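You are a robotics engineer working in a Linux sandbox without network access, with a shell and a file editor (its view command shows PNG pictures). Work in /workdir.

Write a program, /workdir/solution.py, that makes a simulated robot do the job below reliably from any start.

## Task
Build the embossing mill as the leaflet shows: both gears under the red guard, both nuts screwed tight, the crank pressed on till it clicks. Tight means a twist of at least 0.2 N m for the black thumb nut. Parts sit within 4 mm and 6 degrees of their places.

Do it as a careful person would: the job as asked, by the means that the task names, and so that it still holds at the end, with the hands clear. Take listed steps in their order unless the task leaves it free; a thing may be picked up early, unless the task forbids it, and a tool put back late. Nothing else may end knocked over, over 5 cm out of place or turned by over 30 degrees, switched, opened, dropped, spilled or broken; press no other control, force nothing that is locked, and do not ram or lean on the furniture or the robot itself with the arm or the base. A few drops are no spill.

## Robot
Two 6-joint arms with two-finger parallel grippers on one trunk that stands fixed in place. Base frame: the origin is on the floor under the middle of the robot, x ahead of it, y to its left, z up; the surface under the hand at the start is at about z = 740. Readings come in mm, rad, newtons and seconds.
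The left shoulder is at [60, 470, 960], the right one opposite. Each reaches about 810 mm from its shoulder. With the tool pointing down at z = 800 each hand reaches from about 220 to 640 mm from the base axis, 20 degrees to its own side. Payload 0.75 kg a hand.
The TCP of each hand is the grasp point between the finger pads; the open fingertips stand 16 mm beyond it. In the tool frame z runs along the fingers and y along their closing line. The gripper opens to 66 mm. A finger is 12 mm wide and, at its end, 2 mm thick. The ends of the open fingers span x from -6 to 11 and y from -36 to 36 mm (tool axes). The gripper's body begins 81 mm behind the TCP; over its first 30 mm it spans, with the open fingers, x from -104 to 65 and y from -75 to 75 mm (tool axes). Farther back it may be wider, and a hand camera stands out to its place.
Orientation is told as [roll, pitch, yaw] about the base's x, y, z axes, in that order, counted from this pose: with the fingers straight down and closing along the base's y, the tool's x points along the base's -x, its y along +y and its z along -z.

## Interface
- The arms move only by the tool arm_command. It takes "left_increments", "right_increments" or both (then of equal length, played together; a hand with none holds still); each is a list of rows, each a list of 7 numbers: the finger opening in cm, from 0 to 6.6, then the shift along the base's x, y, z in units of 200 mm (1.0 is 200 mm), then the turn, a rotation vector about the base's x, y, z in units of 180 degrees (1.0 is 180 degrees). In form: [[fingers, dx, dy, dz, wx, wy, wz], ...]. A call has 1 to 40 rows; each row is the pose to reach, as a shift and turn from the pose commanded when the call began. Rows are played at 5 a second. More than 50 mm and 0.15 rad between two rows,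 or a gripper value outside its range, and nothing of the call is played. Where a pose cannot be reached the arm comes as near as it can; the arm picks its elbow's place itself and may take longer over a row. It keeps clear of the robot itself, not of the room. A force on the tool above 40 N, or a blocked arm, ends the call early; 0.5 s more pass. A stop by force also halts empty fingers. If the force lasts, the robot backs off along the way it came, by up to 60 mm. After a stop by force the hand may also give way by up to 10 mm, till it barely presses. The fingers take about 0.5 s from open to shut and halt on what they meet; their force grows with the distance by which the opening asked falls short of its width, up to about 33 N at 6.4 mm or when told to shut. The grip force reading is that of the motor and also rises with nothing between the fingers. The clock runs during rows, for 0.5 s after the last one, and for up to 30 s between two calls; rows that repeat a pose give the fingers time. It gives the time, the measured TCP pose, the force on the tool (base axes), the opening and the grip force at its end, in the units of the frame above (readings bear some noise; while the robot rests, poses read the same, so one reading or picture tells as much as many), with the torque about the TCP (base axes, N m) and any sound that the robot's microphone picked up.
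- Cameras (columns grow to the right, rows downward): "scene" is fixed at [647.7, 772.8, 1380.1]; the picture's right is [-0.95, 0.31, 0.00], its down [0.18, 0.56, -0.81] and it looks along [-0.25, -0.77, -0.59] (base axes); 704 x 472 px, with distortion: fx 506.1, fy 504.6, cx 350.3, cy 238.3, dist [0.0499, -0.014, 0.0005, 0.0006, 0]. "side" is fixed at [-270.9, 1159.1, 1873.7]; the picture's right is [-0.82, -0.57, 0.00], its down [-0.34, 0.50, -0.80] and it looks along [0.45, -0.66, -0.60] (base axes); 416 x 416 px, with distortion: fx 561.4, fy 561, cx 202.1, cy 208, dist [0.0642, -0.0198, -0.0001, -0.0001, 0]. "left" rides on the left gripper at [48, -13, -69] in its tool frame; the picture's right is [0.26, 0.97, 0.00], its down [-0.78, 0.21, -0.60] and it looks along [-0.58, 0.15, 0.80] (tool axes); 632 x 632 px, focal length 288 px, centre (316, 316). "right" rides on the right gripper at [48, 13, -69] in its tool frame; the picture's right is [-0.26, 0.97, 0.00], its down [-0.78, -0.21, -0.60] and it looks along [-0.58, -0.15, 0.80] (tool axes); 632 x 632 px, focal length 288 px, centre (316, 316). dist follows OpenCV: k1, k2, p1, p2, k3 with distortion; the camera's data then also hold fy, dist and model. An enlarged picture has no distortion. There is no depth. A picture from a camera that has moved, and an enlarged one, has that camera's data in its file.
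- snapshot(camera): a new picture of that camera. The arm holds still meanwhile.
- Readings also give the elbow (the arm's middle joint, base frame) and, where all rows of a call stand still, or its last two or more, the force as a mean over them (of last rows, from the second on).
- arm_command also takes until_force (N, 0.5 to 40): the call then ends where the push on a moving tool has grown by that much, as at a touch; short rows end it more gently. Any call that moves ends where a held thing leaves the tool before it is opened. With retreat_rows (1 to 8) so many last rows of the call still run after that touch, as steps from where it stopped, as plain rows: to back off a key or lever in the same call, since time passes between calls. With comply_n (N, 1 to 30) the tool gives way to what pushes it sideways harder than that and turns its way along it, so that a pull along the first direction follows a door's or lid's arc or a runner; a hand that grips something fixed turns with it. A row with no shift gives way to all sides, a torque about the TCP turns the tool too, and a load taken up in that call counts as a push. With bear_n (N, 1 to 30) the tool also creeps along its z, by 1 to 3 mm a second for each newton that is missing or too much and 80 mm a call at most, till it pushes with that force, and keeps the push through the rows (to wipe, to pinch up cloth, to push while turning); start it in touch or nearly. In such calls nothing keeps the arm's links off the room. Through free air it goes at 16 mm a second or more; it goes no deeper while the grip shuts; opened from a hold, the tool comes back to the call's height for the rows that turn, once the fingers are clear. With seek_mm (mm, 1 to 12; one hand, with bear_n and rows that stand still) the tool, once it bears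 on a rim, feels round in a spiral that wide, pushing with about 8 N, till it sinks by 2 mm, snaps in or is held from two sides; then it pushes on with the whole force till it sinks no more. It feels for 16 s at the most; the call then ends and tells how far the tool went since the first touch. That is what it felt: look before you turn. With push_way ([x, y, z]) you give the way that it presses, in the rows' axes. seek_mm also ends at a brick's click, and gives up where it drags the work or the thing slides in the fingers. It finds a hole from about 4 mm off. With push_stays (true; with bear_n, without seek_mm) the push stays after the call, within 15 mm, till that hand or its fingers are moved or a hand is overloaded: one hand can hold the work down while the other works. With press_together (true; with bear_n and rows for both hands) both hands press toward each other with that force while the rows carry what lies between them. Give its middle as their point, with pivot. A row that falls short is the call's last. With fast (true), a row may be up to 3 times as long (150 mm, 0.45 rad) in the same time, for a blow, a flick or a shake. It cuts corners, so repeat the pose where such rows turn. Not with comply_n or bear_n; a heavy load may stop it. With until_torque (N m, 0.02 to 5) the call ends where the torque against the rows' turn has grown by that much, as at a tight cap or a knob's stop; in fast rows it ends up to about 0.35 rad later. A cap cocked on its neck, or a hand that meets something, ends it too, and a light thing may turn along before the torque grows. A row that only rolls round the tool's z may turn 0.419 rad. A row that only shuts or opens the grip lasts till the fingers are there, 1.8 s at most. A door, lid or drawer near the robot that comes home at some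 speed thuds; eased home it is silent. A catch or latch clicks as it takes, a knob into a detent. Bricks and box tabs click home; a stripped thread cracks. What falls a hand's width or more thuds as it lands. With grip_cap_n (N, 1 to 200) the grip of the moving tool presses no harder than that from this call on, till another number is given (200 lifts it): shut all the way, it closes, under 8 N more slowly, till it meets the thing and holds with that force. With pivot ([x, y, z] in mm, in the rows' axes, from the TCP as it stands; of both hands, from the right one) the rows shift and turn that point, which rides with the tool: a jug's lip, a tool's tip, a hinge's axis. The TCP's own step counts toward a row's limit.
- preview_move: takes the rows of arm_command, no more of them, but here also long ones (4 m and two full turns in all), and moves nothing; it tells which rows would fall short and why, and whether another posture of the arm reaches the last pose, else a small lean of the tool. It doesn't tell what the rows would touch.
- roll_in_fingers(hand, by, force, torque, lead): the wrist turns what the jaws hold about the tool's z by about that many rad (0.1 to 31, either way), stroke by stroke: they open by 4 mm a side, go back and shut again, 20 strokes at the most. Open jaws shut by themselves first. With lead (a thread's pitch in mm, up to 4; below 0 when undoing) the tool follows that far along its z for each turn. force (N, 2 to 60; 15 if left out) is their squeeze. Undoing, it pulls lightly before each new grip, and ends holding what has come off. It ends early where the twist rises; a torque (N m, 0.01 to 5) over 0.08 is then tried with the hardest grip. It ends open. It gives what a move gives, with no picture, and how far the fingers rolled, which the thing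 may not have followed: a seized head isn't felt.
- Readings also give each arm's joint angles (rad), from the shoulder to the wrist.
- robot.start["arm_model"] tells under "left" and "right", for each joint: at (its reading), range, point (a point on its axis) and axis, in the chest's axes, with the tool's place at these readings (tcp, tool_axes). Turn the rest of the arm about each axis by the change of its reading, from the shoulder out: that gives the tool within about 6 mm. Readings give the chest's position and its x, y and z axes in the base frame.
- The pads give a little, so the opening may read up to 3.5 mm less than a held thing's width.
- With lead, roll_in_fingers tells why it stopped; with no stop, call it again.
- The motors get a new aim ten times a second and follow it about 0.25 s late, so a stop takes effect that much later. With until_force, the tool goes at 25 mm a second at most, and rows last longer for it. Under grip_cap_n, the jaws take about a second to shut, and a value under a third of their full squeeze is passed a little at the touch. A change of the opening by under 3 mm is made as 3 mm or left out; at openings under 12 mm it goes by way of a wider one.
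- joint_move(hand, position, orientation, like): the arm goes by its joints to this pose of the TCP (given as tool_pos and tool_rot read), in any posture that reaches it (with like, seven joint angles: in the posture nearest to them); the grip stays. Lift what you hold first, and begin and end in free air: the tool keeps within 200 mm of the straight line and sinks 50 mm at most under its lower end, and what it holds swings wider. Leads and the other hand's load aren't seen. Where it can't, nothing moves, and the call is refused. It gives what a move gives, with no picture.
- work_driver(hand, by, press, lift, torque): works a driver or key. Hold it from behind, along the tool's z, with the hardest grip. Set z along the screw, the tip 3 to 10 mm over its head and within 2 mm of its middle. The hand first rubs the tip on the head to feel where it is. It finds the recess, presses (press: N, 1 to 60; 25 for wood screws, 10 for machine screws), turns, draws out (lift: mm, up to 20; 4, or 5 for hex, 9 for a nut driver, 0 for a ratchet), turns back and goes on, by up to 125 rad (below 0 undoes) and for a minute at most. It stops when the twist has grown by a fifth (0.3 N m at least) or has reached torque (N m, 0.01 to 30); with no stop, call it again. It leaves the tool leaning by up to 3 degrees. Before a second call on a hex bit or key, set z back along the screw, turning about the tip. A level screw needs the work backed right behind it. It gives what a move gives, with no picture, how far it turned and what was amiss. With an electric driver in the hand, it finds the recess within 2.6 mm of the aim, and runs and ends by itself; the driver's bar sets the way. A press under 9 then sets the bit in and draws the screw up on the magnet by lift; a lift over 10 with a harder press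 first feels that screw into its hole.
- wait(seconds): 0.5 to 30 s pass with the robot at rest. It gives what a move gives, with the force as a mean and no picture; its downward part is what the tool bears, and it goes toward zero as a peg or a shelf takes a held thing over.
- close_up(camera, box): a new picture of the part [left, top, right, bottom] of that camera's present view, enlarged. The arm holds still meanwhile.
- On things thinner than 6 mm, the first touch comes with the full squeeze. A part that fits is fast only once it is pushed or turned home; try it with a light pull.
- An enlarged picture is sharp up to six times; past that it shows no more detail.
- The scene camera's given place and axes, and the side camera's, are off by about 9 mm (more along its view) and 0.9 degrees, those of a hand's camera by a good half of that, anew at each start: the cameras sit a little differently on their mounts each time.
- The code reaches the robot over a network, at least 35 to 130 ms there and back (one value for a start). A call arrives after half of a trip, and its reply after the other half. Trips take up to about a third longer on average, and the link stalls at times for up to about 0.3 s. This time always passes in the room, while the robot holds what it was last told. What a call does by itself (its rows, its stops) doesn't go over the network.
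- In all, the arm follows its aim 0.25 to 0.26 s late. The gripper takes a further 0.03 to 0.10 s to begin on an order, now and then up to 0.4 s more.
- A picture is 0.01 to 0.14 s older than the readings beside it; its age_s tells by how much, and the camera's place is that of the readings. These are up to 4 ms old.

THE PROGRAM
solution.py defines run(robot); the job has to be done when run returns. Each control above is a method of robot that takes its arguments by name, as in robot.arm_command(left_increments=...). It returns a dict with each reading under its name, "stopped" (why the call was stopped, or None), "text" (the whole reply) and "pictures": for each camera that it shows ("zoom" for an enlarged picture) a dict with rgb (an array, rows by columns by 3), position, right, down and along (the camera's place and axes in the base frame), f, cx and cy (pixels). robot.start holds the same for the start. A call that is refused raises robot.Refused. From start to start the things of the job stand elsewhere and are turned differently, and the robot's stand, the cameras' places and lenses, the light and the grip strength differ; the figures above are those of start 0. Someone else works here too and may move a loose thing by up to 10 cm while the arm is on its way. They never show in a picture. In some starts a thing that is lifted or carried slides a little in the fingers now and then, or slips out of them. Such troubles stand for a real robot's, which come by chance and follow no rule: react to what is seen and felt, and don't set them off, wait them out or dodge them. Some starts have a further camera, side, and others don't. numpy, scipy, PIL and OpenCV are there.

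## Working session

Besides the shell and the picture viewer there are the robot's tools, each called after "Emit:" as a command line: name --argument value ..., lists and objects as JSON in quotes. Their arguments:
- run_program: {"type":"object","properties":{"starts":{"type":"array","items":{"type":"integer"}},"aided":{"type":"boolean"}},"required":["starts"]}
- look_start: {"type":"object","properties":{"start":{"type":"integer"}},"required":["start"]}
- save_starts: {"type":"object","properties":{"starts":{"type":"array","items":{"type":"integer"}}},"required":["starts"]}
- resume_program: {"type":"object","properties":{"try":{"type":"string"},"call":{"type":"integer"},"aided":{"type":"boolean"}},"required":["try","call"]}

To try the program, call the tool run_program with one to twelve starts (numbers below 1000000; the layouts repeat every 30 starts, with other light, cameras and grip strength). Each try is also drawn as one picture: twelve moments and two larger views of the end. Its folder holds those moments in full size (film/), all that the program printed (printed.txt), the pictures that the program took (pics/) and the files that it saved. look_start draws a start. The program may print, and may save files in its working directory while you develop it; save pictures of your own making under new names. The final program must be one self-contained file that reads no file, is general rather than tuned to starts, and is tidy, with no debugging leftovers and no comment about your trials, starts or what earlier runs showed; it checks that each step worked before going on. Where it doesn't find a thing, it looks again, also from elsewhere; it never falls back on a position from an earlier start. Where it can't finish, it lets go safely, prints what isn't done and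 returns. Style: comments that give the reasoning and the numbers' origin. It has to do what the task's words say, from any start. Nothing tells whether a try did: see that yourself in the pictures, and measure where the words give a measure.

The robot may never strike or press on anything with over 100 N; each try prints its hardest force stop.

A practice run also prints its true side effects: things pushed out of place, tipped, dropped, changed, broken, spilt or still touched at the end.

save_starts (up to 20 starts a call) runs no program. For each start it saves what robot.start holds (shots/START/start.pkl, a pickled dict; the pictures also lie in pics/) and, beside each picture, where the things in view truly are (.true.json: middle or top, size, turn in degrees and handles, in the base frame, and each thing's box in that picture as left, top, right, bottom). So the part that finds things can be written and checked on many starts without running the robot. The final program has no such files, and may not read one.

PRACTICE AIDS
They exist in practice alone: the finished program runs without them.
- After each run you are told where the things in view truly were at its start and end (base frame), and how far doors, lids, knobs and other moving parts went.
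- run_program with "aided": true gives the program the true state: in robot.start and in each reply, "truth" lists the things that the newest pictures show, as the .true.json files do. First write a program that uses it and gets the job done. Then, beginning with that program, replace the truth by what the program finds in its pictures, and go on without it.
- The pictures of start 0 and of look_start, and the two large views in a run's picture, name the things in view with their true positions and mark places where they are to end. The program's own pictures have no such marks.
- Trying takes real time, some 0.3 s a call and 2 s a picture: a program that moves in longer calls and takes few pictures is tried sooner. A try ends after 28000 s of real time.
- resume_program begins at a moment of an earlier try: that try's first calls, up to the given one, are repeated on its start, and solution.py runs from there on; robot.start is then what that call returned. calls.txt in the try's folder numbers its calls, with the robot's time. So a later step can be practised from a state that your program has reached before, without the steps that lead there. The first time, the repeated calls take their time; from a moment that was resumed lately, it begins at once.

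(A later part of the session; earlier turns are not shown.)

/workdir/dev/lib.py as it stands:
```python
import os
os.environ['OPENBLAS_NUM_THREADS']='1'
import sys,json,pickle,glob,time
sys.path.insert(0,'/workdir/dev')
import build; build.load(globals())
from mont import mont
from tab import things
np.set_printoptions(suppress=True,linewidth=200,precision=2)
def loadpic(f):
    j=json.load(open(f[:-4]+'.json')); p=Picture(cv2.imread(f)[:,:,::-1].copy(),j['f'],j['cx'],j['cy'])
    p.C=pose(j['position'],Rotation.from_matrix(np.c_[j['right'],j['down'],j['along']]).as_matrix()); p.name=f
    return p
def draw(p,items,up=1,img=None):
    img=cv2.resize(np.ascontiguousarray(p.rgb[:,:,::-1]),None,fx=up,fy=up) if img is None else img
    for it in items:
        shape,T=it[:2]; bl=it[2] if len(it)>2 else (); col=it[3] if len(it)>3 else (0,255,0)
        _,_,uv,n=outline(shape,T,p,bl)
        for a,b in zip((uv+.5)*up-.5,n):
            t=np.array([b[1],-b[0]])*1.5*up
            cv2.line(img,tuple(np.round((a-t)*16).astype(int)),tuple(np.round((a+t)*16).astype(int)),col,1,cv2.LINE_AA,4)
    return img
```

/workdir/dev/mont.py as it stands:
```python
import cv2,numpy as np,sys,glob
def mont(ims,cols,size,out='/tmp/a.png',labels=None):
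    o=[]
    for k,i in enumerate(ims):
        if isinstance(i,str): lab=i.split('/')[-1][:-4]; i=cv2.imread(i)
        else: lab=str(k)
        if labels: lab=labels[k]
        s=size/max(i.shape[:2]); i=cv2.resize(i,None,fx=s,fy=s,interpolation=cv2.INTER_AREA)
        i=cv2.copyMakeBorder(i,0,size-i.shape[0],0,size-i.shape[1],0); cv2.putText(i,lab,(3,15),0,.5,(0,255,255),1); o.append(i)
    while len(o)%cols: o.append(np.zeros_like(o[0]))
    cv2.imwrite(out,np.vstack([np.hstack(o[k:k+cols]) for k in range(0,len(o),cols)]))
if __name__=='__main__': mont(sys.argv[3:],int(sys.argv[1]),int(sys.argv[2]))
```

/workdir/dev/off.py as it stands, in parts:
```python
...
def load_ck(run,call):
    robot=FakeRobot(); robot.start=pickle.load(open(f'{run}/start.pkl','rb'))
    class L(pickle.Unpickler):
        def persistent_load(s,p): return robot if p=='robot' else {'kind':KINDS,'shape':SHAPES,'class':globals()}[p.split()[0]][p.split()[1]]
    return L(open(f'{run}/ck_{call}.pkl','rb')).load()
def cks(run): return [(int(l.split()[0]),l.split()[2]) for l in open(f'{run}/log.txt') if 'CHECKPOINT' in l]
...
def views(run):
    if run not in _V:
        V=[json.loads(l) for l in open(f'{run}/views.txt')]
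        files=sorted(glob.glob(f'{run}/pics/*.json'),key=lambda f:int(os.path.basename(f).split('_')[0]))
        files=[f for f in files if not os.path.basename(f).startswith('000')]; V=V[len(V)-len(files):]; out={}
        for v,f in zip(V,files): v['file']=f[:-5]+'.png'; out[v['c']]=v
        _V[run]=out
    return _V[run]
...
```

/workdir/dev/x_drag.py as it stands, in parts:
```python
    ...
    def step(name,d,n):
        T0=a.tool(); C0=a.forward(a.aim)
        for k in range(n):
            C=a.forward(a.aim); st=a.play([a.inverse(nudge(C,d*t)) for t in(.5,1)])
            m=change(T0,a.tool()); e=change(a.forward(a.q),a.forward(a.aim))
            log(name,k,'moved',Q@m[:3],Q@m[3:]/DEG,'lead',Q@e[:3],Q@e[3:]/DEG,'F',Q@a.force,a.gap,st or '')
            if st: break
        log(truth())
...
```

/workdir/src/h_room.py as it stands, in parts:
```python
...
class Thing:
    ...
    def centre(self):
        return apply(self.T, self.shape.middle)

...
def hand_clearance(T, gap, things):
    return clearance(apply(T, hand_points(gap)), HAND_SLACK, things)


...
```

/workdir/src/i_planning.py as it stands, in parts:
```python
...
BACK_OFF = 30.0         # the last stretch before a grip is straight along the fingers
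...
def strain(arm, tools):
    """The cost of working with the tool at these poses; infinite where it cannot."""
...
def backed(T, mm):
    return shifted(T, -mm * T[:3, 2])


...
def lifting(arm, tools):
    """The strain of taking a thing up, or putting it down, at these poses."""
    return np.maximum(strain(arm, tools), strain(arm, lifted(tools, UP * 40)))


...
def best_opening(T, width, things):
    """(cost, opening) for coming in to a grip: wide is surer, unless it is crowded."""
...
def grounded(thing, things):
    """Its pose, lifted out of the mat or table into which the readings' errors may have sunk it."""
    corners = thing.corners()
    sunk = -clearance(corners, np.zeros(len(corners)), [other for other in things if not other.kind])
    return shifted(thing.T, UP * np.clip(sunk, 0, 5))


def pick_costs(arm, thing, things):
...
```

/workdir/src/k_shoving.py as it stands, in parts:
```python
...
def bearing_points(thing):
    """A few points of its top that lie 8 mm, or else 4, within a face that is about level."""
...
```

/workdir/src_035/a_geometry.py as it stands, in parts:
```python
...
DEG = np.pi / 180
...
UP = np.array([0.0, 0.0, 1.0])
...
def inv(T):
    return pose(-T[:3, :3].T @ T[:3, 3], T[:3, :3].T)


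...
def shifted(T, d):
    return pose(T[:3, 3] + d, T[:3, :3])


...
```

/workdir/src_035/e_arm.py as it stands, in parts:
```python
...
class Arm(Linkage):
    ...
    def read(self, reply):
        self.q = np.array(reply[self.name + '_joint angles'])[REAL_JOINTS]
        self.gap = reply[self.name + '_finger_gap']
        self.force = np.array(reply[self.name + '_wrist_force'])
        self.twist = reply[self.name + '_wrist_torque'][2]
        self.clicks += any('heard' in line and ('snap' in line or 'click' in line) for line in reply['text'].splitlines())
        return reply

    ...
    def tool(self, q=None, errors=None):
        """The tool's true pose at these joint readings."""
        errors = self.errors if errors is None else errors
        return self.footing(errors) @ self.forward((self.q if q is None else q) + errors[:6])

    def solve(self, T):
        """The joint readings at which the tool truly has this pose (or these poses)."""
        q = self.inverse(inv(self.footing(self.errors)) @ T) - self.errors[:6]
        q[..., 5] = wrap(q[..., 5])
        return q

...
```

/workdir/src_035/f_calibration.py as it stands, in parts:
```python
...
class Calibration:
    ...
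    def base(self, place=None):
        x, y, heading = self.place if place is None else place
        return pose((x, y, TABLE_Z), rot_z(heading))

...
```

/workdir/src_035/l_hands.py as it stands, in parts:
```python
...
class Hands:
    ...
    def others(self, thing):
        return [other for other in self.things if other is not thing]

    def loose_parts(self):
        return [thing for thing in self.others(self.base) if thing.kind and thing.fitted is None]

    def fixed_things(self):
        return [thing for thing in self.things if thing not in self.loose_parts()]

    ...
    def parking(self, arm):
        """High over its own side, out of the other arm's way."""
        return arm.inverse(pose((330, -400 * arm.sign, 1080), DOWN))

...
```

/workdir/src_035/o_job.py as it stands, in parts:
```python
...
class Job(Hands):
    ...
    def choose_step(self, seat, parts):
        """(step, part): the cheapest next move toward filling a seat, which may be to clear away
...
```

View /workdir/runs/035_start200/film.png

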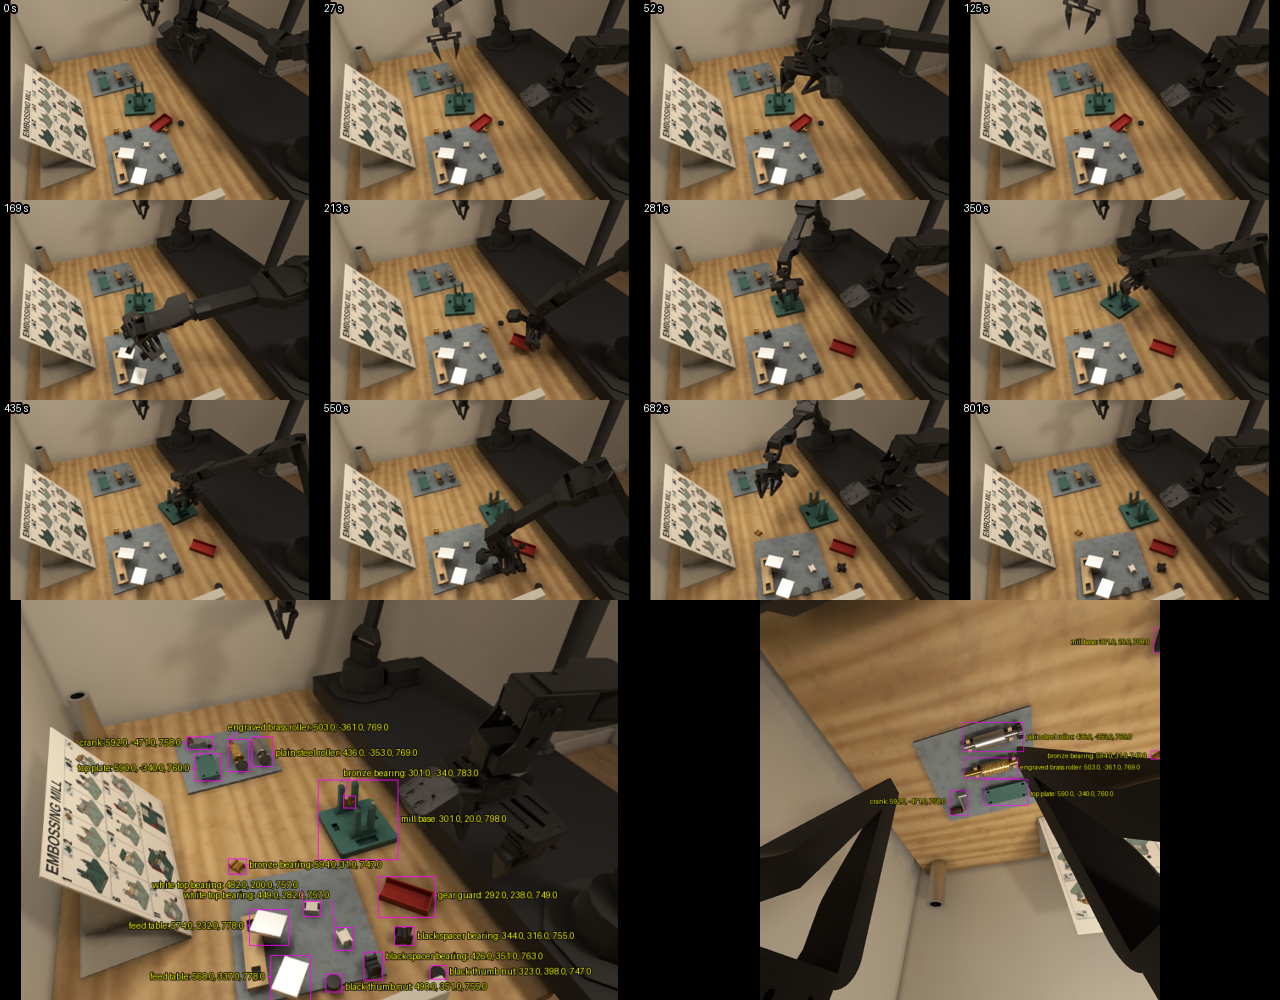

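```bash
cd /workdir; grep -E "^(35[6-9]|36[0-9]|37[0-2]|39[0-9]|40[0-3]) " runs/035_start200/log.txt | cut -c1-170; cat > /tmp/t1.py <<'E'
exec(open('/workdir/dev/off.py').read())
np.set_printoptions(suppress=True,precision=1,linewidth=200)
job=load_ck('runs/035_start200',340)
b=[t for t in job.loose_parts() if t.kind.name=='bronze'][0]
print(b.T.round(2)); print(bearing_points(b))
for name,things in (('all',job.others(b)),('fixed',job.fixed_things()),('none',[])):
  for arm in job.arms:
    c=pick_costs(arm,b,things); g=c.argmin(); T=b.T@b.kind.grips[g]
    print(name,arm.name,c.min(),(c<np.inf).sum(),b.kind.widths[g],np.arccos(-T[2,2])/DEG, np.isfinite(lifting(arm,b.T@b.kind.grips)).sum())
E
python3 /tmp/t1.py
```

```text
356 see spacer 0.66 245 [ 1.9 -0.8 -0.7] [ 0.0  0.4 -2.8] [342.8 318.8 754.4] #86
356 PLAN bronze 4.02 right SHOVE [601.0  28.8 751.5] [-108.0   90.0    0.0] 
357 travel [2.5 2.1 2.7] [ 4.1  4.0 -0.3  3.7  3.1 -2.8]  
358 see bronze 0.62 208 [-0.2  1.0 -0.6] [0.5 0.3 0.2] [600.8  29.7 750.9] #87
361 travel [ 4.1 -1.0  2.0] [ 5.2 -5.8 15.9 -1.9 -4.5  4.0]  
363 settle [1.0 1.0 1.3] [ 0.3 -0.2 -0.0] [ 0.2 -2.0  5.9 -3.4  1.8  1.7]  
364 pressed [ 0.8 -1.1  3.8] [0.5 0.8 4.4] 
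365 shoved [-108.0   90.0    0.0] [-113.6   92.3   -3.9] [1.6 3.9 1.5] 
367 travel [-1.9  0.4 -3.2] [-3.3 -2.7 -4.1  2.5  1.6 -3.1]  
368 see bronze 0.19 169 [5.9 8.6 2.9] [ 8.6  0.5 -4.8] [493.1 130.6 753.8] #88
371 travel [ 0.5  1.9 -0.0] [ 5.1 -0.2  0.1 -2.0 -4.8  4.3]  
372 see bronze 0.33 72 [ 8.9 23.4 -5.3] [-10.1  -4.9  -6.7] [496.0 145.4 745.6] #89
372 SETBACK it is not where it was  @fill>bring>shove>find_again
390 SURVEY 5 4 [] cpu 186
390 FOUND 
390 PLAN bronze 4.79 left SHOVE [603.3  30.5 750.2] [-120.0   72.0    0.0] 
391 travel [0.7 0.2 1.0] [ 1.0  1.0  0.6 -0.3  1.2  1.2]  
392 see bronze 0.62 206 [0.3 0.7 1.0] [ 0.3 -0.4  0.4] [603.6  31.2 751.2] #90
393 travel [ 0.8  0.2 -5.9] [  1.5 -16.4  15.1  -4.4  -3.0  -0.0]  
395 settle [-0.7 -0.9  3.6] [ 0.0 -0.2 -0.0] [-2.6  7.5 -4.1  3.9 -3.1 -3.1]  
396 settle [ 0.4 -1.7  3.5] [-0.4 -0.3 -0.3] [-0.6  5.5 -2.1 -1.1  5.9  1.9]  
397 pressed [-0.8 -0.1 -2.5] [ 12.6 -14.1   2.5] 
398 shoved [-120.0   72.0    0.0] [-125.1   69.0   -7.3] [ 1.8 -2.9 -2.1] 
400 travel [ 0.3 -0.1 -0.6] [-0.1 -2.5  2.5  1.2 -1.3 -0.4]  
401 see bronze 0.38 134 [15.3  4.0 -1.2] [25.8 -0.6 -7.6] [493.8 104.3 750.0] #91
402 travel [ 0.3  0.7 -0.3] [ 1.8 -1.5  2.7 -4.3 -4.4  9.6]  
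403 see bronze 0.09 160 [  0.6 -11.1  -1.6] [ 9.6  0.3 -6.0] [479.1  89.1 749.7] #92
403 SETBACK it is not where it was  @fill>bring>shove>find_again
[[ -1.   -0.2  -0.  601. ]
 [  0.2  -0.9  -0.4  29.3]
 [  0.1  -0.4   0.9 751.7]
 [  0.    0.    0.    1. ]]
[[605.9  25.3 751.4]
 [605.9  25.3 751.4]
 [595.9  27.3 751.9]
 [595.9  23.3 753.4]
 [595.9  23.3 753.4]
 [603.9  21.3 753.4]
 [599.9  25.3 751.9]]
all left inf 0 20.8 156.22122099349932 0
all right inf 0 20.8 156.22122099349932 0
fixed left inf 0 20.8 156.22122099349932 0
fixed right inf 0 20.8 156.22122099349932 0
none left inf 0 20.8 156.22122099349932 0
none right inf 0 20.8 156.22122099349932 0
```

```bash
cd /workdir; awk '$1>=588 || $1+0==0' runs/035_start184/log.txt | sed -n '/CHECKPOINT nut/,$p' | grep -vE "^[0-9]+ (travel|base|settle|SURVEY|local|room|    +corner)" | tail -118 | cut -c1-150 | sed 's/  */ /g'
```

```text
629 CHECKPOINT nut 1018.1 cpu 180 MB 248 
629 PLAN table 2.13 left False [577.6 242.6 775.6] [290.0 240.0 740.0] 
631 see table 0.64 140 [-0.4 0.6 -1.6] [ 0.5 -1.0 0.4] [576.9 243.3 744.0] #243
633 see table 0.63 161 [-2.3 -1.8 2.6] [-1.2 1.0 -0.5] [574.6 241.5 746.6] #244
635 gap 57.2 58.0 
637 held 0.6 10 [-0.5 -0.6 0.1] [ 0.6 -0.4 -0.1] 57.2 #245
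639 held 0.68 0 [-0.1 0.7 0.2] [-0.7 -0.0 -0.3] 57.2 #246
644 see table 0.67 174 [-0.2 1.6 -1.4] [-0.3 0.6 -0.4] [288.9 241.5 737.6] #247
644 PLAN guard 2.48 left SHOVE [682.4 222.0 752.1] [ -6.0 -18.0 0.0] 
646 see guard 0.93 149 [-0.1 -0.1 0.5] [-0.5 -0.5 -0.1] [662.0 176.8 752.5] #248
650 pressed [-0.8 -1.0 0.9] [-6.9 2.9 3.7] 
651 shoved [ -6.0 -18.0 0.0] [ -7.3 -20.8 1.7] [ 5.0 -1.1 4.5] 
654 see guard 0.95 143 [ 1.5 -0.1 -0.2] [ 0.0 -0.0 -0.2] [656.2 155.8 752.3] #249
654 PLAN guard 2.59 left SHOVE [676.8 200.9 752.2] [ -72.0 -120.0 0.0] 
656 see guard 0.95 143 [-0.0 -0.2 0.0] [-0.0 0.0 -0.0] [656.2 155.6 752.3] #250
660 pressed [0.6 0.1 2.4] [-2.8 0.7 3.4] 
661 shoved [ -72.0 -120.0 0.0] [ -80.0 -124.4 -6.6] [-5.7 4.8 0.5] 
664 see guard 0.06 176 [15.5 8.8 9.8] [-9.1 -1.7 -1.3] [591.7 40.0 762.1] #251
666 see guard 0.05 207 [-7.0 -0.4 0.5] [ 2.5 -5.5 14.5] [569.1 30.8 752.8] #252
666 SETBACK it is not where it was @fill>bring>shove>find_again
674 FOUND 
 guard [676.7 202.8 752.5] up [-9.8 -1.7 -0.0] [75.4 79.6] 
674 PLAN guard 2.57 left SHOVE [676.7 202.8 752.5] [-30.0 -84.0 0.0] 
676 see guard 0.95 143 [ 0.3 -2.1 -0.6] [-0.5 -0.2 -0.3] [697.6 245.7 752.1] #253
680 pressed [ 1.8 -0.4 1.9] [ 7.1 -3.6 5.0] 
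681 shoved [-30.0 -84.0 0.0] [-34.5 -88.6 -2.7] [-1.6 3.5 3.8] 
684 see guard 0.92 165 [-0.4 2.0 4.2] [ 1.1 -7.0 1.7] [662.7 159.1 756.3] #254
684 PLAN guard 2.64 left SHOVE [643.4 113.6 753.1] [-138.0 -24.0 0.0] 
686 see guard 0.92 166 [-0.2 -0.1 0.0] [0.0 0.0 0.0] [662.6 159.0 756.3] #255
690 pressed [ 0.2 -1.2 1.5] [-1.4 1.4 4.7] 
691 shoved [-138.0 -24.0 0.0] [-139.9 -26.9 0.7] [-1.5 1.7 4.9] 
694 see guard 0.78 215 [ 0.1 2.1 -0.9] [-0.5 -1.9 5.2] [522.8 134.2 755.4] #256
694 PLAN guard 6.3 left False [507.9 87.1 752.0] [348.9 404.3 749.4] 
696 see guard 0.85 123 [1.2 1.0 0.3] [-0.6 -0.5 0.0] [523.9 135.2 755.7] #257
698 see guard 0.88 122 [ 0.1 -0.3 0.5] [ 0.4 0.2 -0.1] [524.0 135.0 756.2] #258
700 gap 49.1 50.0 
702 held 0.89 0 [0.3 1.5 0.4] [ 0.2 -0.3 -1.0] 49.1 #259
704 held 0.92 0 [-0.0 0.0 -0.2] [-0.2 -0.2 -0.1] 49.1 #260
709 see guard 0.93 122 [-0.2 1.3 -0.6] [0.2 0.7 0.1] [351.5 404.9 748.7] #261
709 PLAN guard 2.77 left True [332.3 450.5 748.8] [-66.3 0.0 4.8] 
709 NARROW 27.98 [20.0, 11.690682161103606] 
709 SETBACK there is no clear way @fill>bring>pick>approach>travel>route
711 PLAN guard 3.68 left True [332.3 450.5 748.8] [-66.3 0.0 4.8] 
711 NARROW 1.38 [20.0, 15.516031261622594] 
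713 see guard 0.83 158 [1.0 0.1 0.2] [-0.1 -0.3 0.0] [352.4 405.0 748.9] #262
715 see guard 0.79 142 [-0.2 0.1 0.3] [-0.0 -0.1 0.0] [352.2 405.1 749.2] #263
717 gap 49.1 50.0 
719 held 0.67 10 [-3.1 -2.0 1.5] [ 0.9 -0.1 0.9] 49.1 #264
719 NARROW 13.43 [14.753900594012201, 19.949996948242188] 
721 SAID arm_command stopped in row 10 (left hand): the force on the tool passed its limit at 40 N (the readings are from after the stop); the com
721 SETBACK the arm was stopped on its way @fill>bring>fit>__init__>travel
722 NARROW 1.21 [0.8743438720703125, 20.0] 
724 held 0.75 3 [6.9 7.6 3.1] [-3.8 4.7 -2.9] 49.7 #265
729 see guard 0.79 152 [ 0.9 2.1 -0.1] [-0.1 -0.1 0.0] [289.8 392.1 739.4] #266
729 PLAN guard 2.09 left True [289.8 392.0 788.9] [-66.3 0.0 4.8] 
731 see guard 0.55 78 [ 0.4 0.3 -4.5] [ 0.9 -1.7 -0.3] [290.2 392.4 734.9] #267
733 see guard 0.6 189 [ 1.1 0.9 -1.6] [ 0.0 0.7 -0.3] [291.3 393.2 733.3] #268
735 gap 49.1 50.0 
737 held 0.58 10 [ 0.4 -1.9 -0.5] [1.3 0.7 0.1] 49.1 #269
739 held 0.49 0 [ 0.0 0.1 -0.4] [-0.0 -0.0 0.1] 49.1 #270
740 side [ 0.0 -1.0 0.0] 0.26 0.27 
742 held 0.47 0 [-5.7 0.2 0.1] [-0.1 -3.5 0.4] 49.1 #272
742 LEANED [-3.8 7.0 0.0] over entry 4.97 left 16.87 [ 4.7 -8.4 -0.3] [-0.1 0.4 -2.6] 
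744 held 0.49 0 [-0.1 -0.0 0.5] [0.1 0.1 0.1] 49.1 #274
744 LEANED [1.3 5.6 0.0] over entry 5.91 left 17.81 [ 4.5 -12.0 -0.0] [-3.7 2.9 -3.4] 
746 held 0.48 0 [-1.1 0.0 0.0] [ 0.2 -0.5 -0.7] 49.1 #276
746 LEANED [0.3 3.7 0.0] over entry 5.38 left 17.28 [ 4.0 -11.4 0.9] [ 3.0 -2.1 -2.6] 
748 held 0.51 0 [-2.7 0.0 0.3] [ 0.2 -1.4 -0.5] 49.1 #278
748 LEANED [-1.1 4.9 0.0] over entry 5.17 left 17.07 [ 4.3 -10.5 0.4] [ 1.1 -1.0 -4.2] 
750 held 0.48 0 [-2.0 0.1 0.0] [-0.4 -1.4 0.6] 49.1 #280
750 LEANED [-0.1 5.0 0.0] over entry 4.84 left 16.74 [ 4.2 -10.4 -0.6] [-2.6 2.9 -7.0] 
752 held 0.52 0 [-0.9 2.1 0.3] [-1.2 -0.4 -0.2] 49.1 #282
753 TIPPED [-0.7 -3.1 0.0] over entry -4.97 left 6.93 [-0.9 -3.6 -0.2] [-3.5 2.4 -3.2] 
755 held 0.64 0 [-5.0 -0.3 -6.2] [ 0.2 -4.8 0.1] 49.1 #285
755 STOOD [-4.2 1.1 0.0] over entry -4.89 left 7.01 [ 0.5 4.1 -0.1] [1.6 0.6 1.1] 
757 held 0.7 0 [-0.3 1.6 0.1] [-1.0 -0.4 -0.6] 49.1 #287
757 LOWERED [ 3.0 -0.7 0.0] over entry -5.68 left 6.22 [-1.0 -0.3 -0.3] [-0.6 2.2 5.4] 
759 held 0.65 0 [ 0.3 -0.6 -0.4] [0.1 0.0 0.6] 49.1 #289
759 LOWERED [3.9 2.9 0.0] over entry -5.27 left 6.63 [ 0.8 -0.8 -0.3] [-2.2 3.0 5.5] 
760 SAID arm_command the left tool went since the first touch: [2.7, 1.2, -0.3] 
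762 held 0.68 10 [-18.6 0.1 -8.5] [ 0.1 -11.9 0.0] 49.1 #291
762 FELT [-15.9 7.3 0.0] over entry -4.96 left 6.94 [ 2.0 10.1 -2.5] [-1.9 3.4 -2.9] 
764 held 0.75 0 [ 0.1 0.4 -2.6] [ 0.1 -0.5 -0.6] 49.1 #293
764 LOWERED [-0.0 3.8 0.0] over entry -3.71 left 8.19 [ 0.4 -0.1 0.1] [3.1 1.2 4.5] 
764 FIT it sticks on its way in 
765 SETBACK it sticks on its way in @fill>bring>fit>insert>lower
768 held 0.77 3 [-2.9 -1.0 -5.1] [ 1.1 -1.7 -0.6] 49.1 #295
771 SAID arm_command heard: thud 
773 see guard 0.43 203 [-0.5 1.4 0.3] [ -7.2 -4.7 -11.0] [292.6 389.3 739.7] #296
773 PLAN guard 0.49 left True [288.7 396.2 788.6] [-66.3 0.0 4.8] 
775 see guard 0.5 204 [-1.0 -4.4 -0.2] [2.4 1.8 0.0] [291.6 384.9 739.5] #297
777 see guard 0.44 204 [ 0.3 0.8 -0.1] [ 2.3 -1.9 -0.1] [291.9 385.7 739.4] #298
779 gap 0.0 50.0 
779 SETBACK the fingers did not close on it @fill>bring>pick>close_on
782 PLAN guard 1.29 left True [288.0 388.6 788.6] [-66.3 0.0 4.8] 
784 see guard 0.43 204 [0.2 0.7 0.1] [ 2.6 -0.0 -0.0] [292.2 386.4 739.5] #299
784 SETBACK there is no room for the fingers @fill>bring>pick
785 PLAN guard 2.06 left True [288.2 387.0 788.9] [-66.3 0.0 4.8] 
787 see guard 0.31 253 [5.4 1.1 3.3] [1.8 5.7 0.1] [297.6 387.5 742.8] #300
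787 SETBACK it is not where it was @fill>bring>pick>check_place
794 FOUND 
 guard [291.6 388.2 748.3] up [10.0 -0.0 -0.0] [87.7 85.4] 
794 PLAN guard 7.13 left False [291.6 388.2 748.3] [330.0 499.5 749.4] 
796 see guard 0.72 332 [-0.4 0.3 -0.0] [-0.5 0.8 0.0] [332.3 360.9 748.4] #301
798 see guard 0.75 331 [0.0 0.4 0.0] [ 0.7 -0.4 0.0] [332.4 361.3 748.5] #302
800 gap 49.0 50.0 
802 held 0.76 10 [-1.7 -1.7 -0.7] [-0.3 -0.1 1.1] 49.0 #303
804 held 0.78 0 [ 0.0 0.1 -0.1] [-0.2 -0.2 -0.0] 49.0 #304
809 see guard 0.76 330 [ 1.2 1.3 -0.1] [0.1 0.5 0.0] [331.3 500.6 748.6] #305
809 PLAN guard 4.83 left False [331.6 451.1 748.6] [330.0 450.0 740.0] 
811 see guard 0.74 324 [-0.5 0.4 -0.3] [-0.2 0.1 0.0] [330.9 501.0 748.3] #306
813 see guard 0.73 317 [0.4 0.0 0.2] [0.1 0.1 0.0] [331.2 501.1 748.4] #307
815 gap 49.1 50.0 
817 held 0.74 10 [ 0.4 1.8 -1.5] [-0.6 0.0 -0.9] 49.1 #308
817 NARROW 8.82 [20.0, 2.506679024558707] 
819 held 0.77 0 [-1.8 -1.3 -2.0] [ 0.5 -1.9 0.7] 49.1 #309
824 see guard 0.75 324 [ 0.6 1.3 -0.1] [ 0.1 0.2 -0.1] [332.2 451.3 738.9] #310
825 END 1380.9 cpu 222 
```

```bash
cd /workdir/runs/035_start184/fit; python3 /workdir/dev/mont.py 4 400 262.jpg 264.jpg 265.jpg 266.jpg 267.jpg 269.jpg 272.jpg 282.jpg
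```

```text
(no output)
```

View /tmp/a.png

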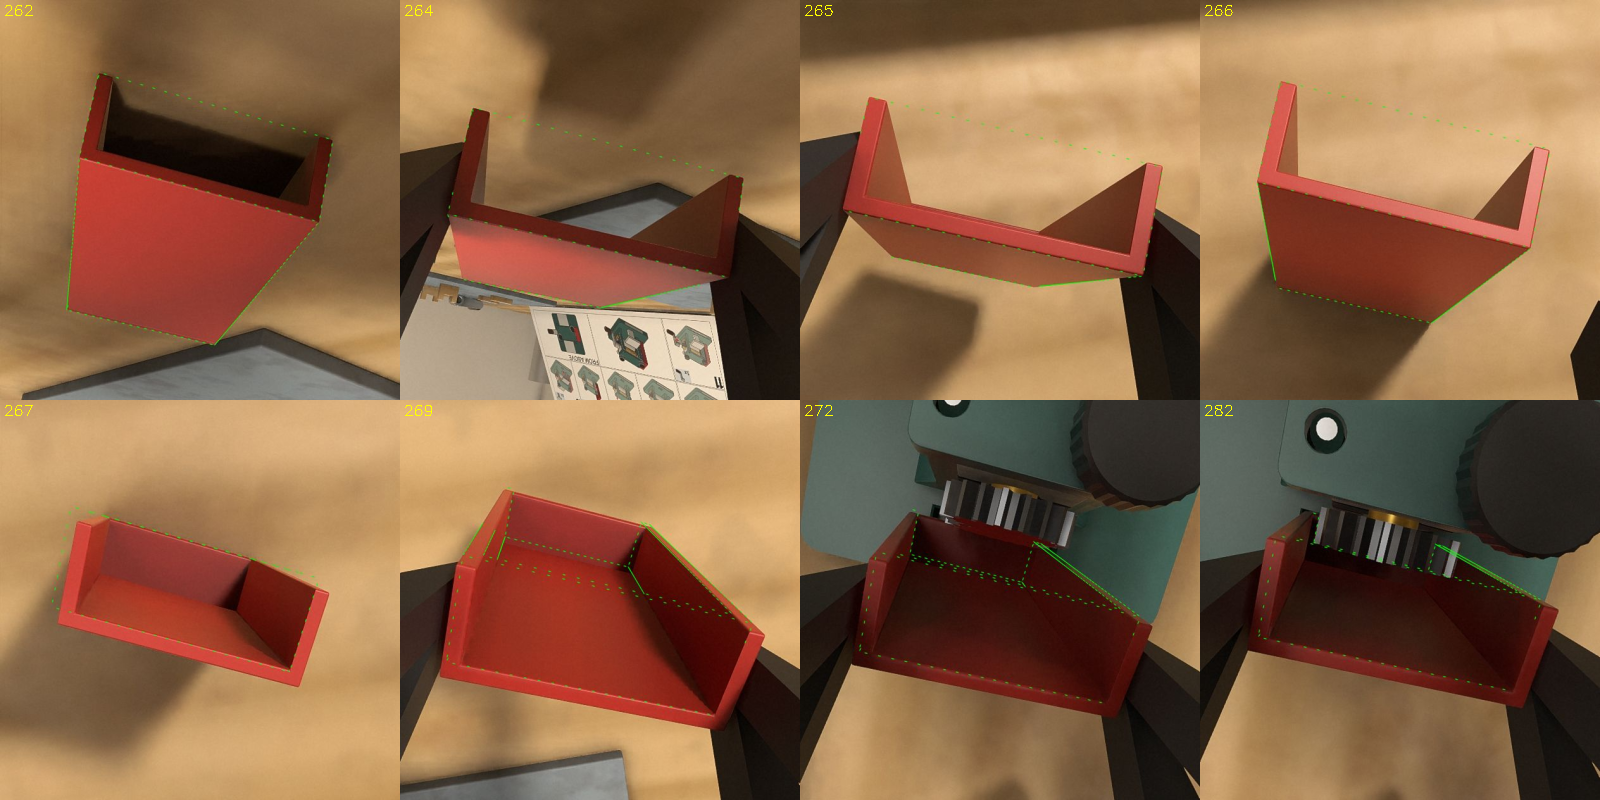

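```bash
cd /workdir; grep -h NARROW runs/035_*/log.txt runs/034_*/log.txt | awk '{print int($3)}' | sort -n | uniq -c | tr '\n' ';'; echo; for r in runs/035_*; do grep -B3 -A1 -E "NARROW ([6-9]|[1-9][0-9])\." $r/log.txt | grep -E "NARROW|PLAN|CLEAR|travel|held" | sed -E 's/ +/ /g; s/([0-9]\.[0-9])[0-9]+/\1/g' | cut -c1-110 | sed "s/^/${r: -3} /"; done | head -70; cat src/j_seeing.py | sed -n 1,104p
```

```text
     11 0;      7 1;      3 2;      3 3;      2 4;      9 5;      2 7;      4 8;      3 9;      3 10;      1 11;      1 12;      2 13;      1 14;      1 19;      1 27;
180 178 held 0.6 10 [1.2 0.4 1.2] [-0.9 0.4 1.2] 20.1 #28
180 178 NARROW 8.2 [5.1, 8.9] 
180 180 travel [-0.2 0.6 2.5] [ 0.6 5.3 -0.6 -2.5 -4.1 -1.1] 
182 341 held 0.6 10 [-1.6 0.2 0.0] [-0.3 0.2 -0.3] 19.8 #137
182 341 NARROW 7.6 [16.4, 8.9] 
182 342 travel [-0.8 0.2 2.8] [ -1.6 10.9 -12.3 2.3 6.9 -4.8] 
182 683 held 0.7 0 [ 0.8 -0.0 -0.2] [0.1 1.2 0.0] 57.4 #263
182 688 PLAN table 3.3 right True [ 272.8 -242.6 766.7] [ 0.0 50.0 4.8] 
182 688 NARROW 9.6 [-1.2, 20.0] 
182 691 travel [-1.2 -0.4 -0.7] [-2.5 -0.4 -2.2 1.9 -1.1 -2.8] 
184 704 held 0.9 0 [-0.0 0.0 -0.2] [-0.2 -0.2 -0.1] 49.1 #260
184 709 PLAN guard 2.7 left True [332.3 450.5 748.8] [-66.3 0.0 4.8] 
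184 709 NARROW 27.9 [20.0, 11.6] 
184 709 SETBACK there is no clear way @fill>bring>pick>approach>travel>route
184 719 held 0.6 10 [-3.1 -2.0 1.5] [ 0.9 -0.1 0.9] 49.1 #264
184 719 NARROW 13.4 [14.7, 19.9] 
184 817 held 0.7 10 [ 0.4 1.8 -1.5] [-0.6 0.0 -0.9] 49.1 #308
184 817 NARROW 8.8 [20.0, 2.5] 
184 818 travel [0.3 0.1 0.3] [-1.1 0.2 1.2 2.1 -0.9 0.6] 
188 95 held 0.6 10 [-1.5 0.0 -0.5] [-0.3 -0.5 -0.3] 19.7 #10
188 95 NARROW 10.3 [20.0, 3.3] 
188 96 travel [-1.0 -0.1 0.2] [-1.9 2.8 -4.0 4.0 0.9 -0.5] 
188 456 held 0.7 10 [-0.8 0.1 -0.1] [ 0.3 -0.1 0.3] 19.7 #194
188 456 NARROW 11.1 [3.1, 8.9] 
188 457 travel [-1.4 0.8 -2.7] [ -1.5 0.9 -11.1 -0.5 8.2 -0.8] 
190 365 held 0.6 0 [ 0.4 -0.2 -0.1] [ 0.6 -1.1 0.2] 27.6 #125
190 370 PLAN spacer 0.0 left True [462.1 449.2 753.9] [-44.0 0.0 64.9] 
190 370 NARROW 9.6 [20.0, 4.7] 
190 371 travel [-1.6 -1.1 -3.1] [-0.7 -8.6 1.8 -5.5 -6.5 1.4] 
191 700 held 0.8 0 [-1.9 0.3 -0.7] [ 0.3 -0.2 -0.5] 49.0 #266
191 700 NARROW 7.3 [-10.4, 20.0] 
191 701 travel [-2.8 1.0 -1.8] [-3.6 -2.5 -5.5 2.0 -0.2 -5.7] 
191 738 held 0.7 10 [-0.7 0.5 0.2] [-0.1 0.2 -0.7] 48.8 #276
191 738 NARROW 8.9 [16.4, 20.0] 
191 739 travel [-0.1 -0.9 -0.1] [-1.5 -1.7 2.3 -2.8 -1.6 -1.4] 
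192 746 held 0.8 0 [-1.6 0.4 1.1] [-0.1 -1.2 0.1] 57.3 #290
192 751 PLAN table 3.8 left True [459.4 449.9 766.4] [ 0.0 50.0 4.8] 
192 751 NARROW 14.4 [1.2, 5.0] 
192 752 travel [-0.8 -0.8 1.1] [-2.6 4.0 -1.5 0.7 -2.4 0.1] 
192 857 held 0.6 10 [ 0.3 -0.1 -0.2] [ 0.1 0.0 -0.2] 57.2 #340
192 857 NARROW 12.9 [15.8, 20.0] 
192 858 travel [-2.4 -1.4 -1.6] [ 1.2 -3.5 -7.7 0.8 0.2 7.1] 
192 930 NARROW 10.1 [2.3, 20.0] 
192 931 travel [-0.4 -0.9 -0.4] [ 0.3 0.5 -2.1 -7.9 1.3 6.4] 
192 962 held 0.5 10 [-0.8 0.2 -0.6] [ 0.1 0.3 -0.3] 23.1 #366
192 962 NARROW 10.1 [9.8, 20.0] 
192 963 travel [ 3.5 -0.2 5.5] [ 2.6 6.5 5.6 3.5 1.2 -1.8] 
205 308 held 0.7 10 [ 0.6 0.2 -0.5] [-0.1 -0.0 -0.0] 20.1 #97
205 308 NARROW 8.2 [2.5, 8.5] 
205 309 travel [ 1.8 -3.0 1.6] [ 0.0 -13.3 29.2 2.1 -13.8 3.0] 
205 604 PLAN nut 0.2 left True [508.4 363.2 751.5] [-44.0 -18.0 114.3] 
205 604 NARROW 9.1 [20.0, 5.8] 
205 605 travel [ 2.0 -1.6 -4.0] [ -4.9 -14.5 12.2 4.2 2.0 4.0] 
# ----------------------------------------------------------------------------------------
# Finding a part's pose in the hand cameras' pictures.
# ----------------------------------------------------------------------------------------

SCATTER = np.random.default_rng(0).standard_normal((30, 6))


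def screens(view, target, things):
    """The fingers, the stand and the other things that may hide some of `target`, in the camera's frame."""
    back = inv(view.camera())
    aim = apply(back, target.centre())
    found = view.fingers() + [(STAND, back, 3.0)]
    for thing in things:
        at = apply(back, thing.centre())
        nearest = aim * np.clip(at @ aim / (aim @ aim), 0, 1)
        if thing is not target and norm(at - nearest) < thing.shape.radius + target.shape.radius:
            found.append((thing.shape, back @ thing.T, 0.3))
    return found


def refine(shape, T, cov, camera, view, blockers, slide=0.0, reach_mm=2.0):
    """Improves a pose and its covariance by one picture, taken from `camera` in the same frame.

    With `slide` the shape is also sought that many mm to the sides, turned as `cov` allows.
    Gives the fit, with its pose in that frame and the covariance as `cov`.
    """
    back = inv(camera)
    R = turned(back[:3, :3])
    prior, cov = back @ T, R @ cov @ R.T
    held = np.linalg.inv(cov)
    starts = [prior]
    if slide:
        guesses = [prior] + [nudge(prior, d) for d in SCATTER @ np.linalg.cholesky(cov).T]
        starts += [S for _, S in search(shape, guesses, view, slide, blockers, keep=4)]

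    def merit(fit):
        d = change(prior, fit.T)
        return fit.score - 0.002 * d @ held @ d

    fit = max((fit_edges(shape, S, view, prior, cov, blockers, reach_mm) for S in starts), key=merit)
    # Highlights and shadows make false edges close to the true ones, so a poor fit is shaken.
    for d in SCATTER[:12] @ np.linalg.cholesky(cov).T / 2:
        if slide and 0.25 < fit.score < 0.62:
            fit = max(fit, fit_edges(shape, nudge(fit.T, d), view, prior, cov, blockers, 1.2), key=merit)
    fit.T, fit.cov = camera @ fit.T, R.T @ np.linalg.inv(held + fit.info) @ R
    return fit


def lying_poses(kind, down, lean):
    """The part lying that way down at every heading that differs, and tipped by `lean` degrees
    to every side, as when it rests on a mat's edge."""
    same = sum(R @ down @ down > 0.99 for R in kind.turns)
    count = 1 if same > 2 else (24 if kind.shape.radius < 35 or lean else 48) // same
    sides = spins(UP, 4 + lean // 4) if lean else [np.eye(3)]
    return [pose(R=rot_exp(side[0] * lean * DEG)) @ kind.resting(down, 2 * np.pi * k / count / same)
            for k in range(count) for side in sides]


def find(kind, view, at, reach_mm, blockers):
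    """Seeks a part in each of its ways of lying, with its middle near the ray through `at`, a
    point of the face on which it lies. Gives (odds, pose, cov) for the few likeliest."""
    camera, shape = view.camera(), kind.shape
    ray, R = unit(at - camera[:3, 3]), turned(camera[:3, :3])
    found = []
    for (rank, down), lean in itertools.product(enumerate(kind.rests), kind.leans):
        guesses = []
        for T in lying_poses(kind, down, lean):
            middle = apply(T, shape.middle)
            height = middle[2] - apply(T, shape.corners)[:, 2].min()
            guesses.append(inv(camera) @ shifted(T, at + ray * height / ray[2] - middle))
        # Parts mostly lie level and the usual way up; a roller's cradle lifts it by 6 mm more.
        odds = (1.0 if rank == 0 else 0.9) * (0.85 if lean else 1.0)
        cov = spread((4, 4, 5), (7, 7, 7) if lean else (1.5, 1.5, 4))
        for _, S in search(shape, guesses, view, reach_mm, blockers, keep=3):
            fit = fit_edges(shape, S, view, S, R.T @ cov @ R, blockers, 2.5)
            after = R @ np.linalg.inv(R.T @ np.linalg.inv(cov) @ R + fit.info) @ R.T
            found.append((odds * evidence(shape, fit), odds, camera @ fit.T, after))
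    kept = []
    for merit, odds, T, cov in sorted(found, key=lambda result: -result[0]):
        if merit > 0 and all(kind.apart(T, other) > 2.5 for _, other, _ in kept):
            kept.append((odds, T, cov))
    return kept[:4]


def gear_first(T, view):
    """A roller's edges hardly tell its ends apart, but the gear's teeth make the picture busy."""
    ring = np.vstack([np.insert(circle(r, sides=40), 0, x, 1) for r in (12, 14, 16) for x in (-65, -63, -61)])
    image = view.level(1)[..., 1]
    slope = np.hypot(cv2.Scharr(image, -1, 1, 0), cv2.Scharr(image, -1, 0, 1))
    ways, busy = [T, T @ pose(R=rot_z(np.pi))], []
    for way in ways:
        P = apply(inv(view.camera()) @ way, ring)
        keep = view.holds(view.project(P), 1)
        for shape, place, grow in view.fingers():
            keep &= ~shape.hides(apply(inv(place), P), inv(place)[:3, 3], grow)
        u, v = view.project(P[keep]).round().astype(int).T
        # An end that doesn't show counts as halfway between a gear (1 to 2) and a mat (0.2 to 0.5).
        busy.append(np.median(slope[v, u]) if keep.mean() > 0.3 else 0.7)
    return ways[int(busy[1] > 1.5 * busy[0])]


def evidence(shape, fit):
    """About how many mm of edge a fit explains beyond what chance gives."""
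    return max(fit.score - 0.35, 0) * fit.count * shape.step
```

```bash
cd /workdir; cat > /tmp/t2.py <<'E'
exec(open('/workdir/dev/off.py').read())
np.set_printoptions(suppress=True,precision=2,linewidth=200)
run='runs/035_start184'; job=load_ck(run,629); V=views(run)
for c in (709,713,715,719,724,739,740): print(c,np.array(V[c]['q']), job.arms[0].tool(np.array(V[c]['q']))[:3,3], job.arms[0].tool(np.array(V[c]['q']))[:3,2])
print([ (t.kind.name if t.kind else 'fix', t.centre().round()) for t in job.things if t.fitted is None])
E
python3 /tmp/t2.py; grep -E "^72[0-2] " runs/035_start184/log.txt | cut -c1-200; cat src/k_survey.py | sed -n '95,157p'
```

```text
709 [ 0.36  0.41  2.14 -0.43  1.07 -0.51] [331.42 451.9  797.29] [-0.21  0.51 -0.83]
713 [-0.84  0.31  2.39  0.88  1.03 -2.69] [293.35 544.11 815.97] [ 0.27 -0.65 -0.71]
715 [-0.7   0.46  2.42  1.11  0.88 -2.84] [311.7  507.04 772.1 ] [ 0.27 -0.65 -0.71]
719 [-0.65  0.34  2.44  1.08  0.92 -2.73] [317.16 497.11 801.72] [ 0.28 -0.65 -0.71]
724 [ 0.35  0.42  1.86  0.    1.64 -0.03] [302.99 387.06 873.85] [-0.65  0.29 -0.71]
739 [0.83 0.39 1.64 0.23 0.99 2.25] [339.41 108.17 883.44] [-0.04 -0.18 -0.98]
740 [0.83 0.39 1.64 0.23 0.99 2.25] [339.46 108.15 883.43] [-0.04 -0.18 -0.98]
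[('base', array([335.,  15., 798.])), ('guard', array([682., 222., 752.])), ('table', array([578., 243., 776.])), ('crank', array([ 608., -367.,  753.])), ('table', array([724., 294., 756.])), ('fix', array([535., 272., 744.])), ('fix', array([ 548., -286.,  744.])), ('fix', array([632., 310., 751.])), ('fix', array([791., -77., 870.]))]
721     SAID arm_command stopped in row 10 (left hand): the force on the tool passed its limit at 40 N (the readings are from after the stop); the commanded pose is now the measured one 
721 travel [ -9.2  10.1 -46.8] [ -3.9 -78.8 -22.3  41.4  16.1  17.4] stopped in row 10 (left hand): the force on the tool passed its limit at 40 N (the readings are from after the stop); the commanded
721 SETBACK the arm was stopped on its way  @fill>bring>fit>__init__>travel
722    NARROW 1.21 [0.8743438720703125, 20.0] 
            for top in sorted(self.tops, key=lambda top: top is not spot.top):
                self.test(finding, top)
            if max(finding.scores, default=0) > kind.clear:
                self.findings.append(finding)

    def identify(self):
        """Searches the spots, largest first, till each kind is found in full."""
        for kind in self.open_kinds():
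            for spot in sorted((spot for spot in self.spots if kind in spot.untried), key=lambda spot: -len(spot.points)):
                if kind in self.open_kinds() and not self.explained(spot, self.result(sure=True)):
                    spot.untried.remove(kind)
                    self.examine(spot, kind)
                    for other in self.spots:
                        other.view.forget()

    def result(self, sure=False):
        """The best findings, no two in one place and no more of a kind than are missing."""
        chosen = []
        for finding in sorted(self.findings, key=lambda finding: -finding.evidence):
            if (sum(other.kind is finding.kind for other in chosen) < self.wanted[finding.kind.name]
                    and not any(overlap(finding, other) for other in chosen + self.known)):
                chosen.append(finding)
        return [finding for finding in chosen if finding.sure() or not sure]

    def puzzle(self):
        """The point that most deserves a closer look, or None."""
        found, wanted = self.result(), self.open_kinds()
        spots = [spot for spot in self.spots if set(spot.kinds) & set(wanted) and not self.explained(spot, found)]
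        points = ([finding.centre() for finding in found if not finding.sure()]
                  + [spot.points.mean(0) for spot in sorted(spots, key=lambda spot: -len(spot.points))])
        for point in points:
            if all(norm(point - other) > 50 for other in self.visited):
                self.visited.append(point)
                return tuple(point)
        return None

    def votes(self, colour, things=()):
        return sum(1.0 * (top.masks[colour] & ~top.cover(things) & ~top.leaflet) for top in self.tops)

    def find_leaflet(self):
        """It is a card that leans back by 32 degrees; only its foot shows where it truly is."""
        sheets = patches(sum(1.0 * top.leaflet for top in self.tops) > self.votes('wood'), 2500)
        if sheets:
            sheet = max(sheets, key=np.sum)
            nearest = np.where(sheet, GROUND_POINTS[..., 0], np.inf).min(0)
            foot = sheet & (abs(GROUND_POINTS[..., 0] - np.median(nearest[nearest < np.inf]) - 8) < 16)
            self.leaflet = [slab(foot, TABLE_Z + 260, np.tan(30 * DEG))]

    def fixtures(self, things):
        """Boxes round the mats, the wooden holder and the leaflet."""
        mat, wood = self.votes('mat', things), self.votes('wood', things)
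        mats = [slab(patch, MAT_Z) for patch in patches(morph(mat > wood, cv2.MORPH_OPEN, 14), 9000)]
        inside = morph(ground_mask(thing.corners() for thing in mats), cv2.MORPH_ERODE, 10)
        holders = [slab(patch, HOLDER_Z) for patch in patches(morph(inside & (wood > mat), cv2.MORPH_OPEN, 14), 1500)]
        return mats + holders + self.leaflet


def overlap(a, b):
    """Whether two things would take up the same room."""
    small, large = sorted((a, b), key=lambda thing: thing.shape.radius)
    if norm(a.centre() - b.centre()) > a.shape.radius + b.shape.radius:
        return False
    return (large.shape.distance(apply(inv(large.T) @ small.T, small.shape.skin)) < 1.5).mean() > 0.2
```

```bash
cd /workdir; cat > dev/ro1.py <<'E'
# collects synthetic travel cases by playing the planner through checkpoints
exec(open('/workdir/dev/off.py').read())
import copy
cases=[]
def run_one(run):
    c=[k for k,n in cks(run) if n=='dragged'][0]; job=load_ck(run,c)
    for arm in job.arms: arm.q=job.parking(arm)
    def go(arm,T,gap,tag):
        goal=arm.solve(T); arm.gap=gap
        cases.append((run,tag,arm.name,arm.q.copy(),goal,gap,arm.errors.copy(),(arm.held.kind.name,arm.hold) if arm.held else None,
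            [(t.kind.name if t.kind else t.shape,t.T.copy()) for t in job.things if t is not arm.held])); arm.q=goal
    last=None
    for seat in job.seats:
        for _ in range(4):
            parts=[p for p in job.loose_parts() if p.kind is seat.kind]
            try: step,part=job.choose_step(seat,parts)
            except Setback: break
            if isinstance(step,Shove): part.T=shifted(part.T,step.move); continue
            arm=step.arm
            if last is not arm:
                if last: go(last,last.tool(job.parking(last)),last.gap,'park')
                last=arm
            others=job.others(part); T=grounded(part,others)@part.kind.grips[step.grip]; gap=best_opening(T,part.kind.widths[step.grip],others)[1]
            for back in (75,50,BACK_OFF):
                start=backed(T,back)
                if np.isfinite(strain(arm,start[None])[0]) and all(hand_clearance(backed(T,b),gap,others)>3 for b in np.arange(back,BACK_OFF,-15)): break
            go(arm,start,gap,'approach '+part.kind.name)
            arm.q=arm.solve(shifted(T,UP*40)); arm.held,arm.hold=part,inv(part.kind.grips[step.grip]); w=part.kind.widths[step.grip]
            if step.final:
                go(arm,job.base.T@shifted(step.goal,seat.outset)@inv(arm.hold),w,'seat '+part.kind.name)
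                part.fitted=step.goal; part.T=job.base.T@step.goal
            else:
                go(arm,shifted(step.goal,UP*35)@inv(arm.hold),w,'down '+part.kind.name); part.T=step.goal
            q=arm.solve(backed(part.T@inv(arm.hold),30+seat.rise if step.final else 45))
            arm.q=q if not np.isnan(q).any() else arm.q; arm.held=None
            if step.final: break
for r in sys.argv[2:]: run_one(r)
pickle.dump(cases,open(sys.argv[1],'wb')); print(len(cases))
E
(time python3 dev/ro1.py /tmp/ca1.pkl runs/035_start18[02348]) 2>&1 | tail -4 & (python3 dev/ro1.py /tmp/ca2.pkl runs/035_start19[012] runs/035_start20[05]) 2>&1 | tail -3; wait
```

```text
231

real	2m35.769s
user	2m17.807s
sys	0m17.108s
```

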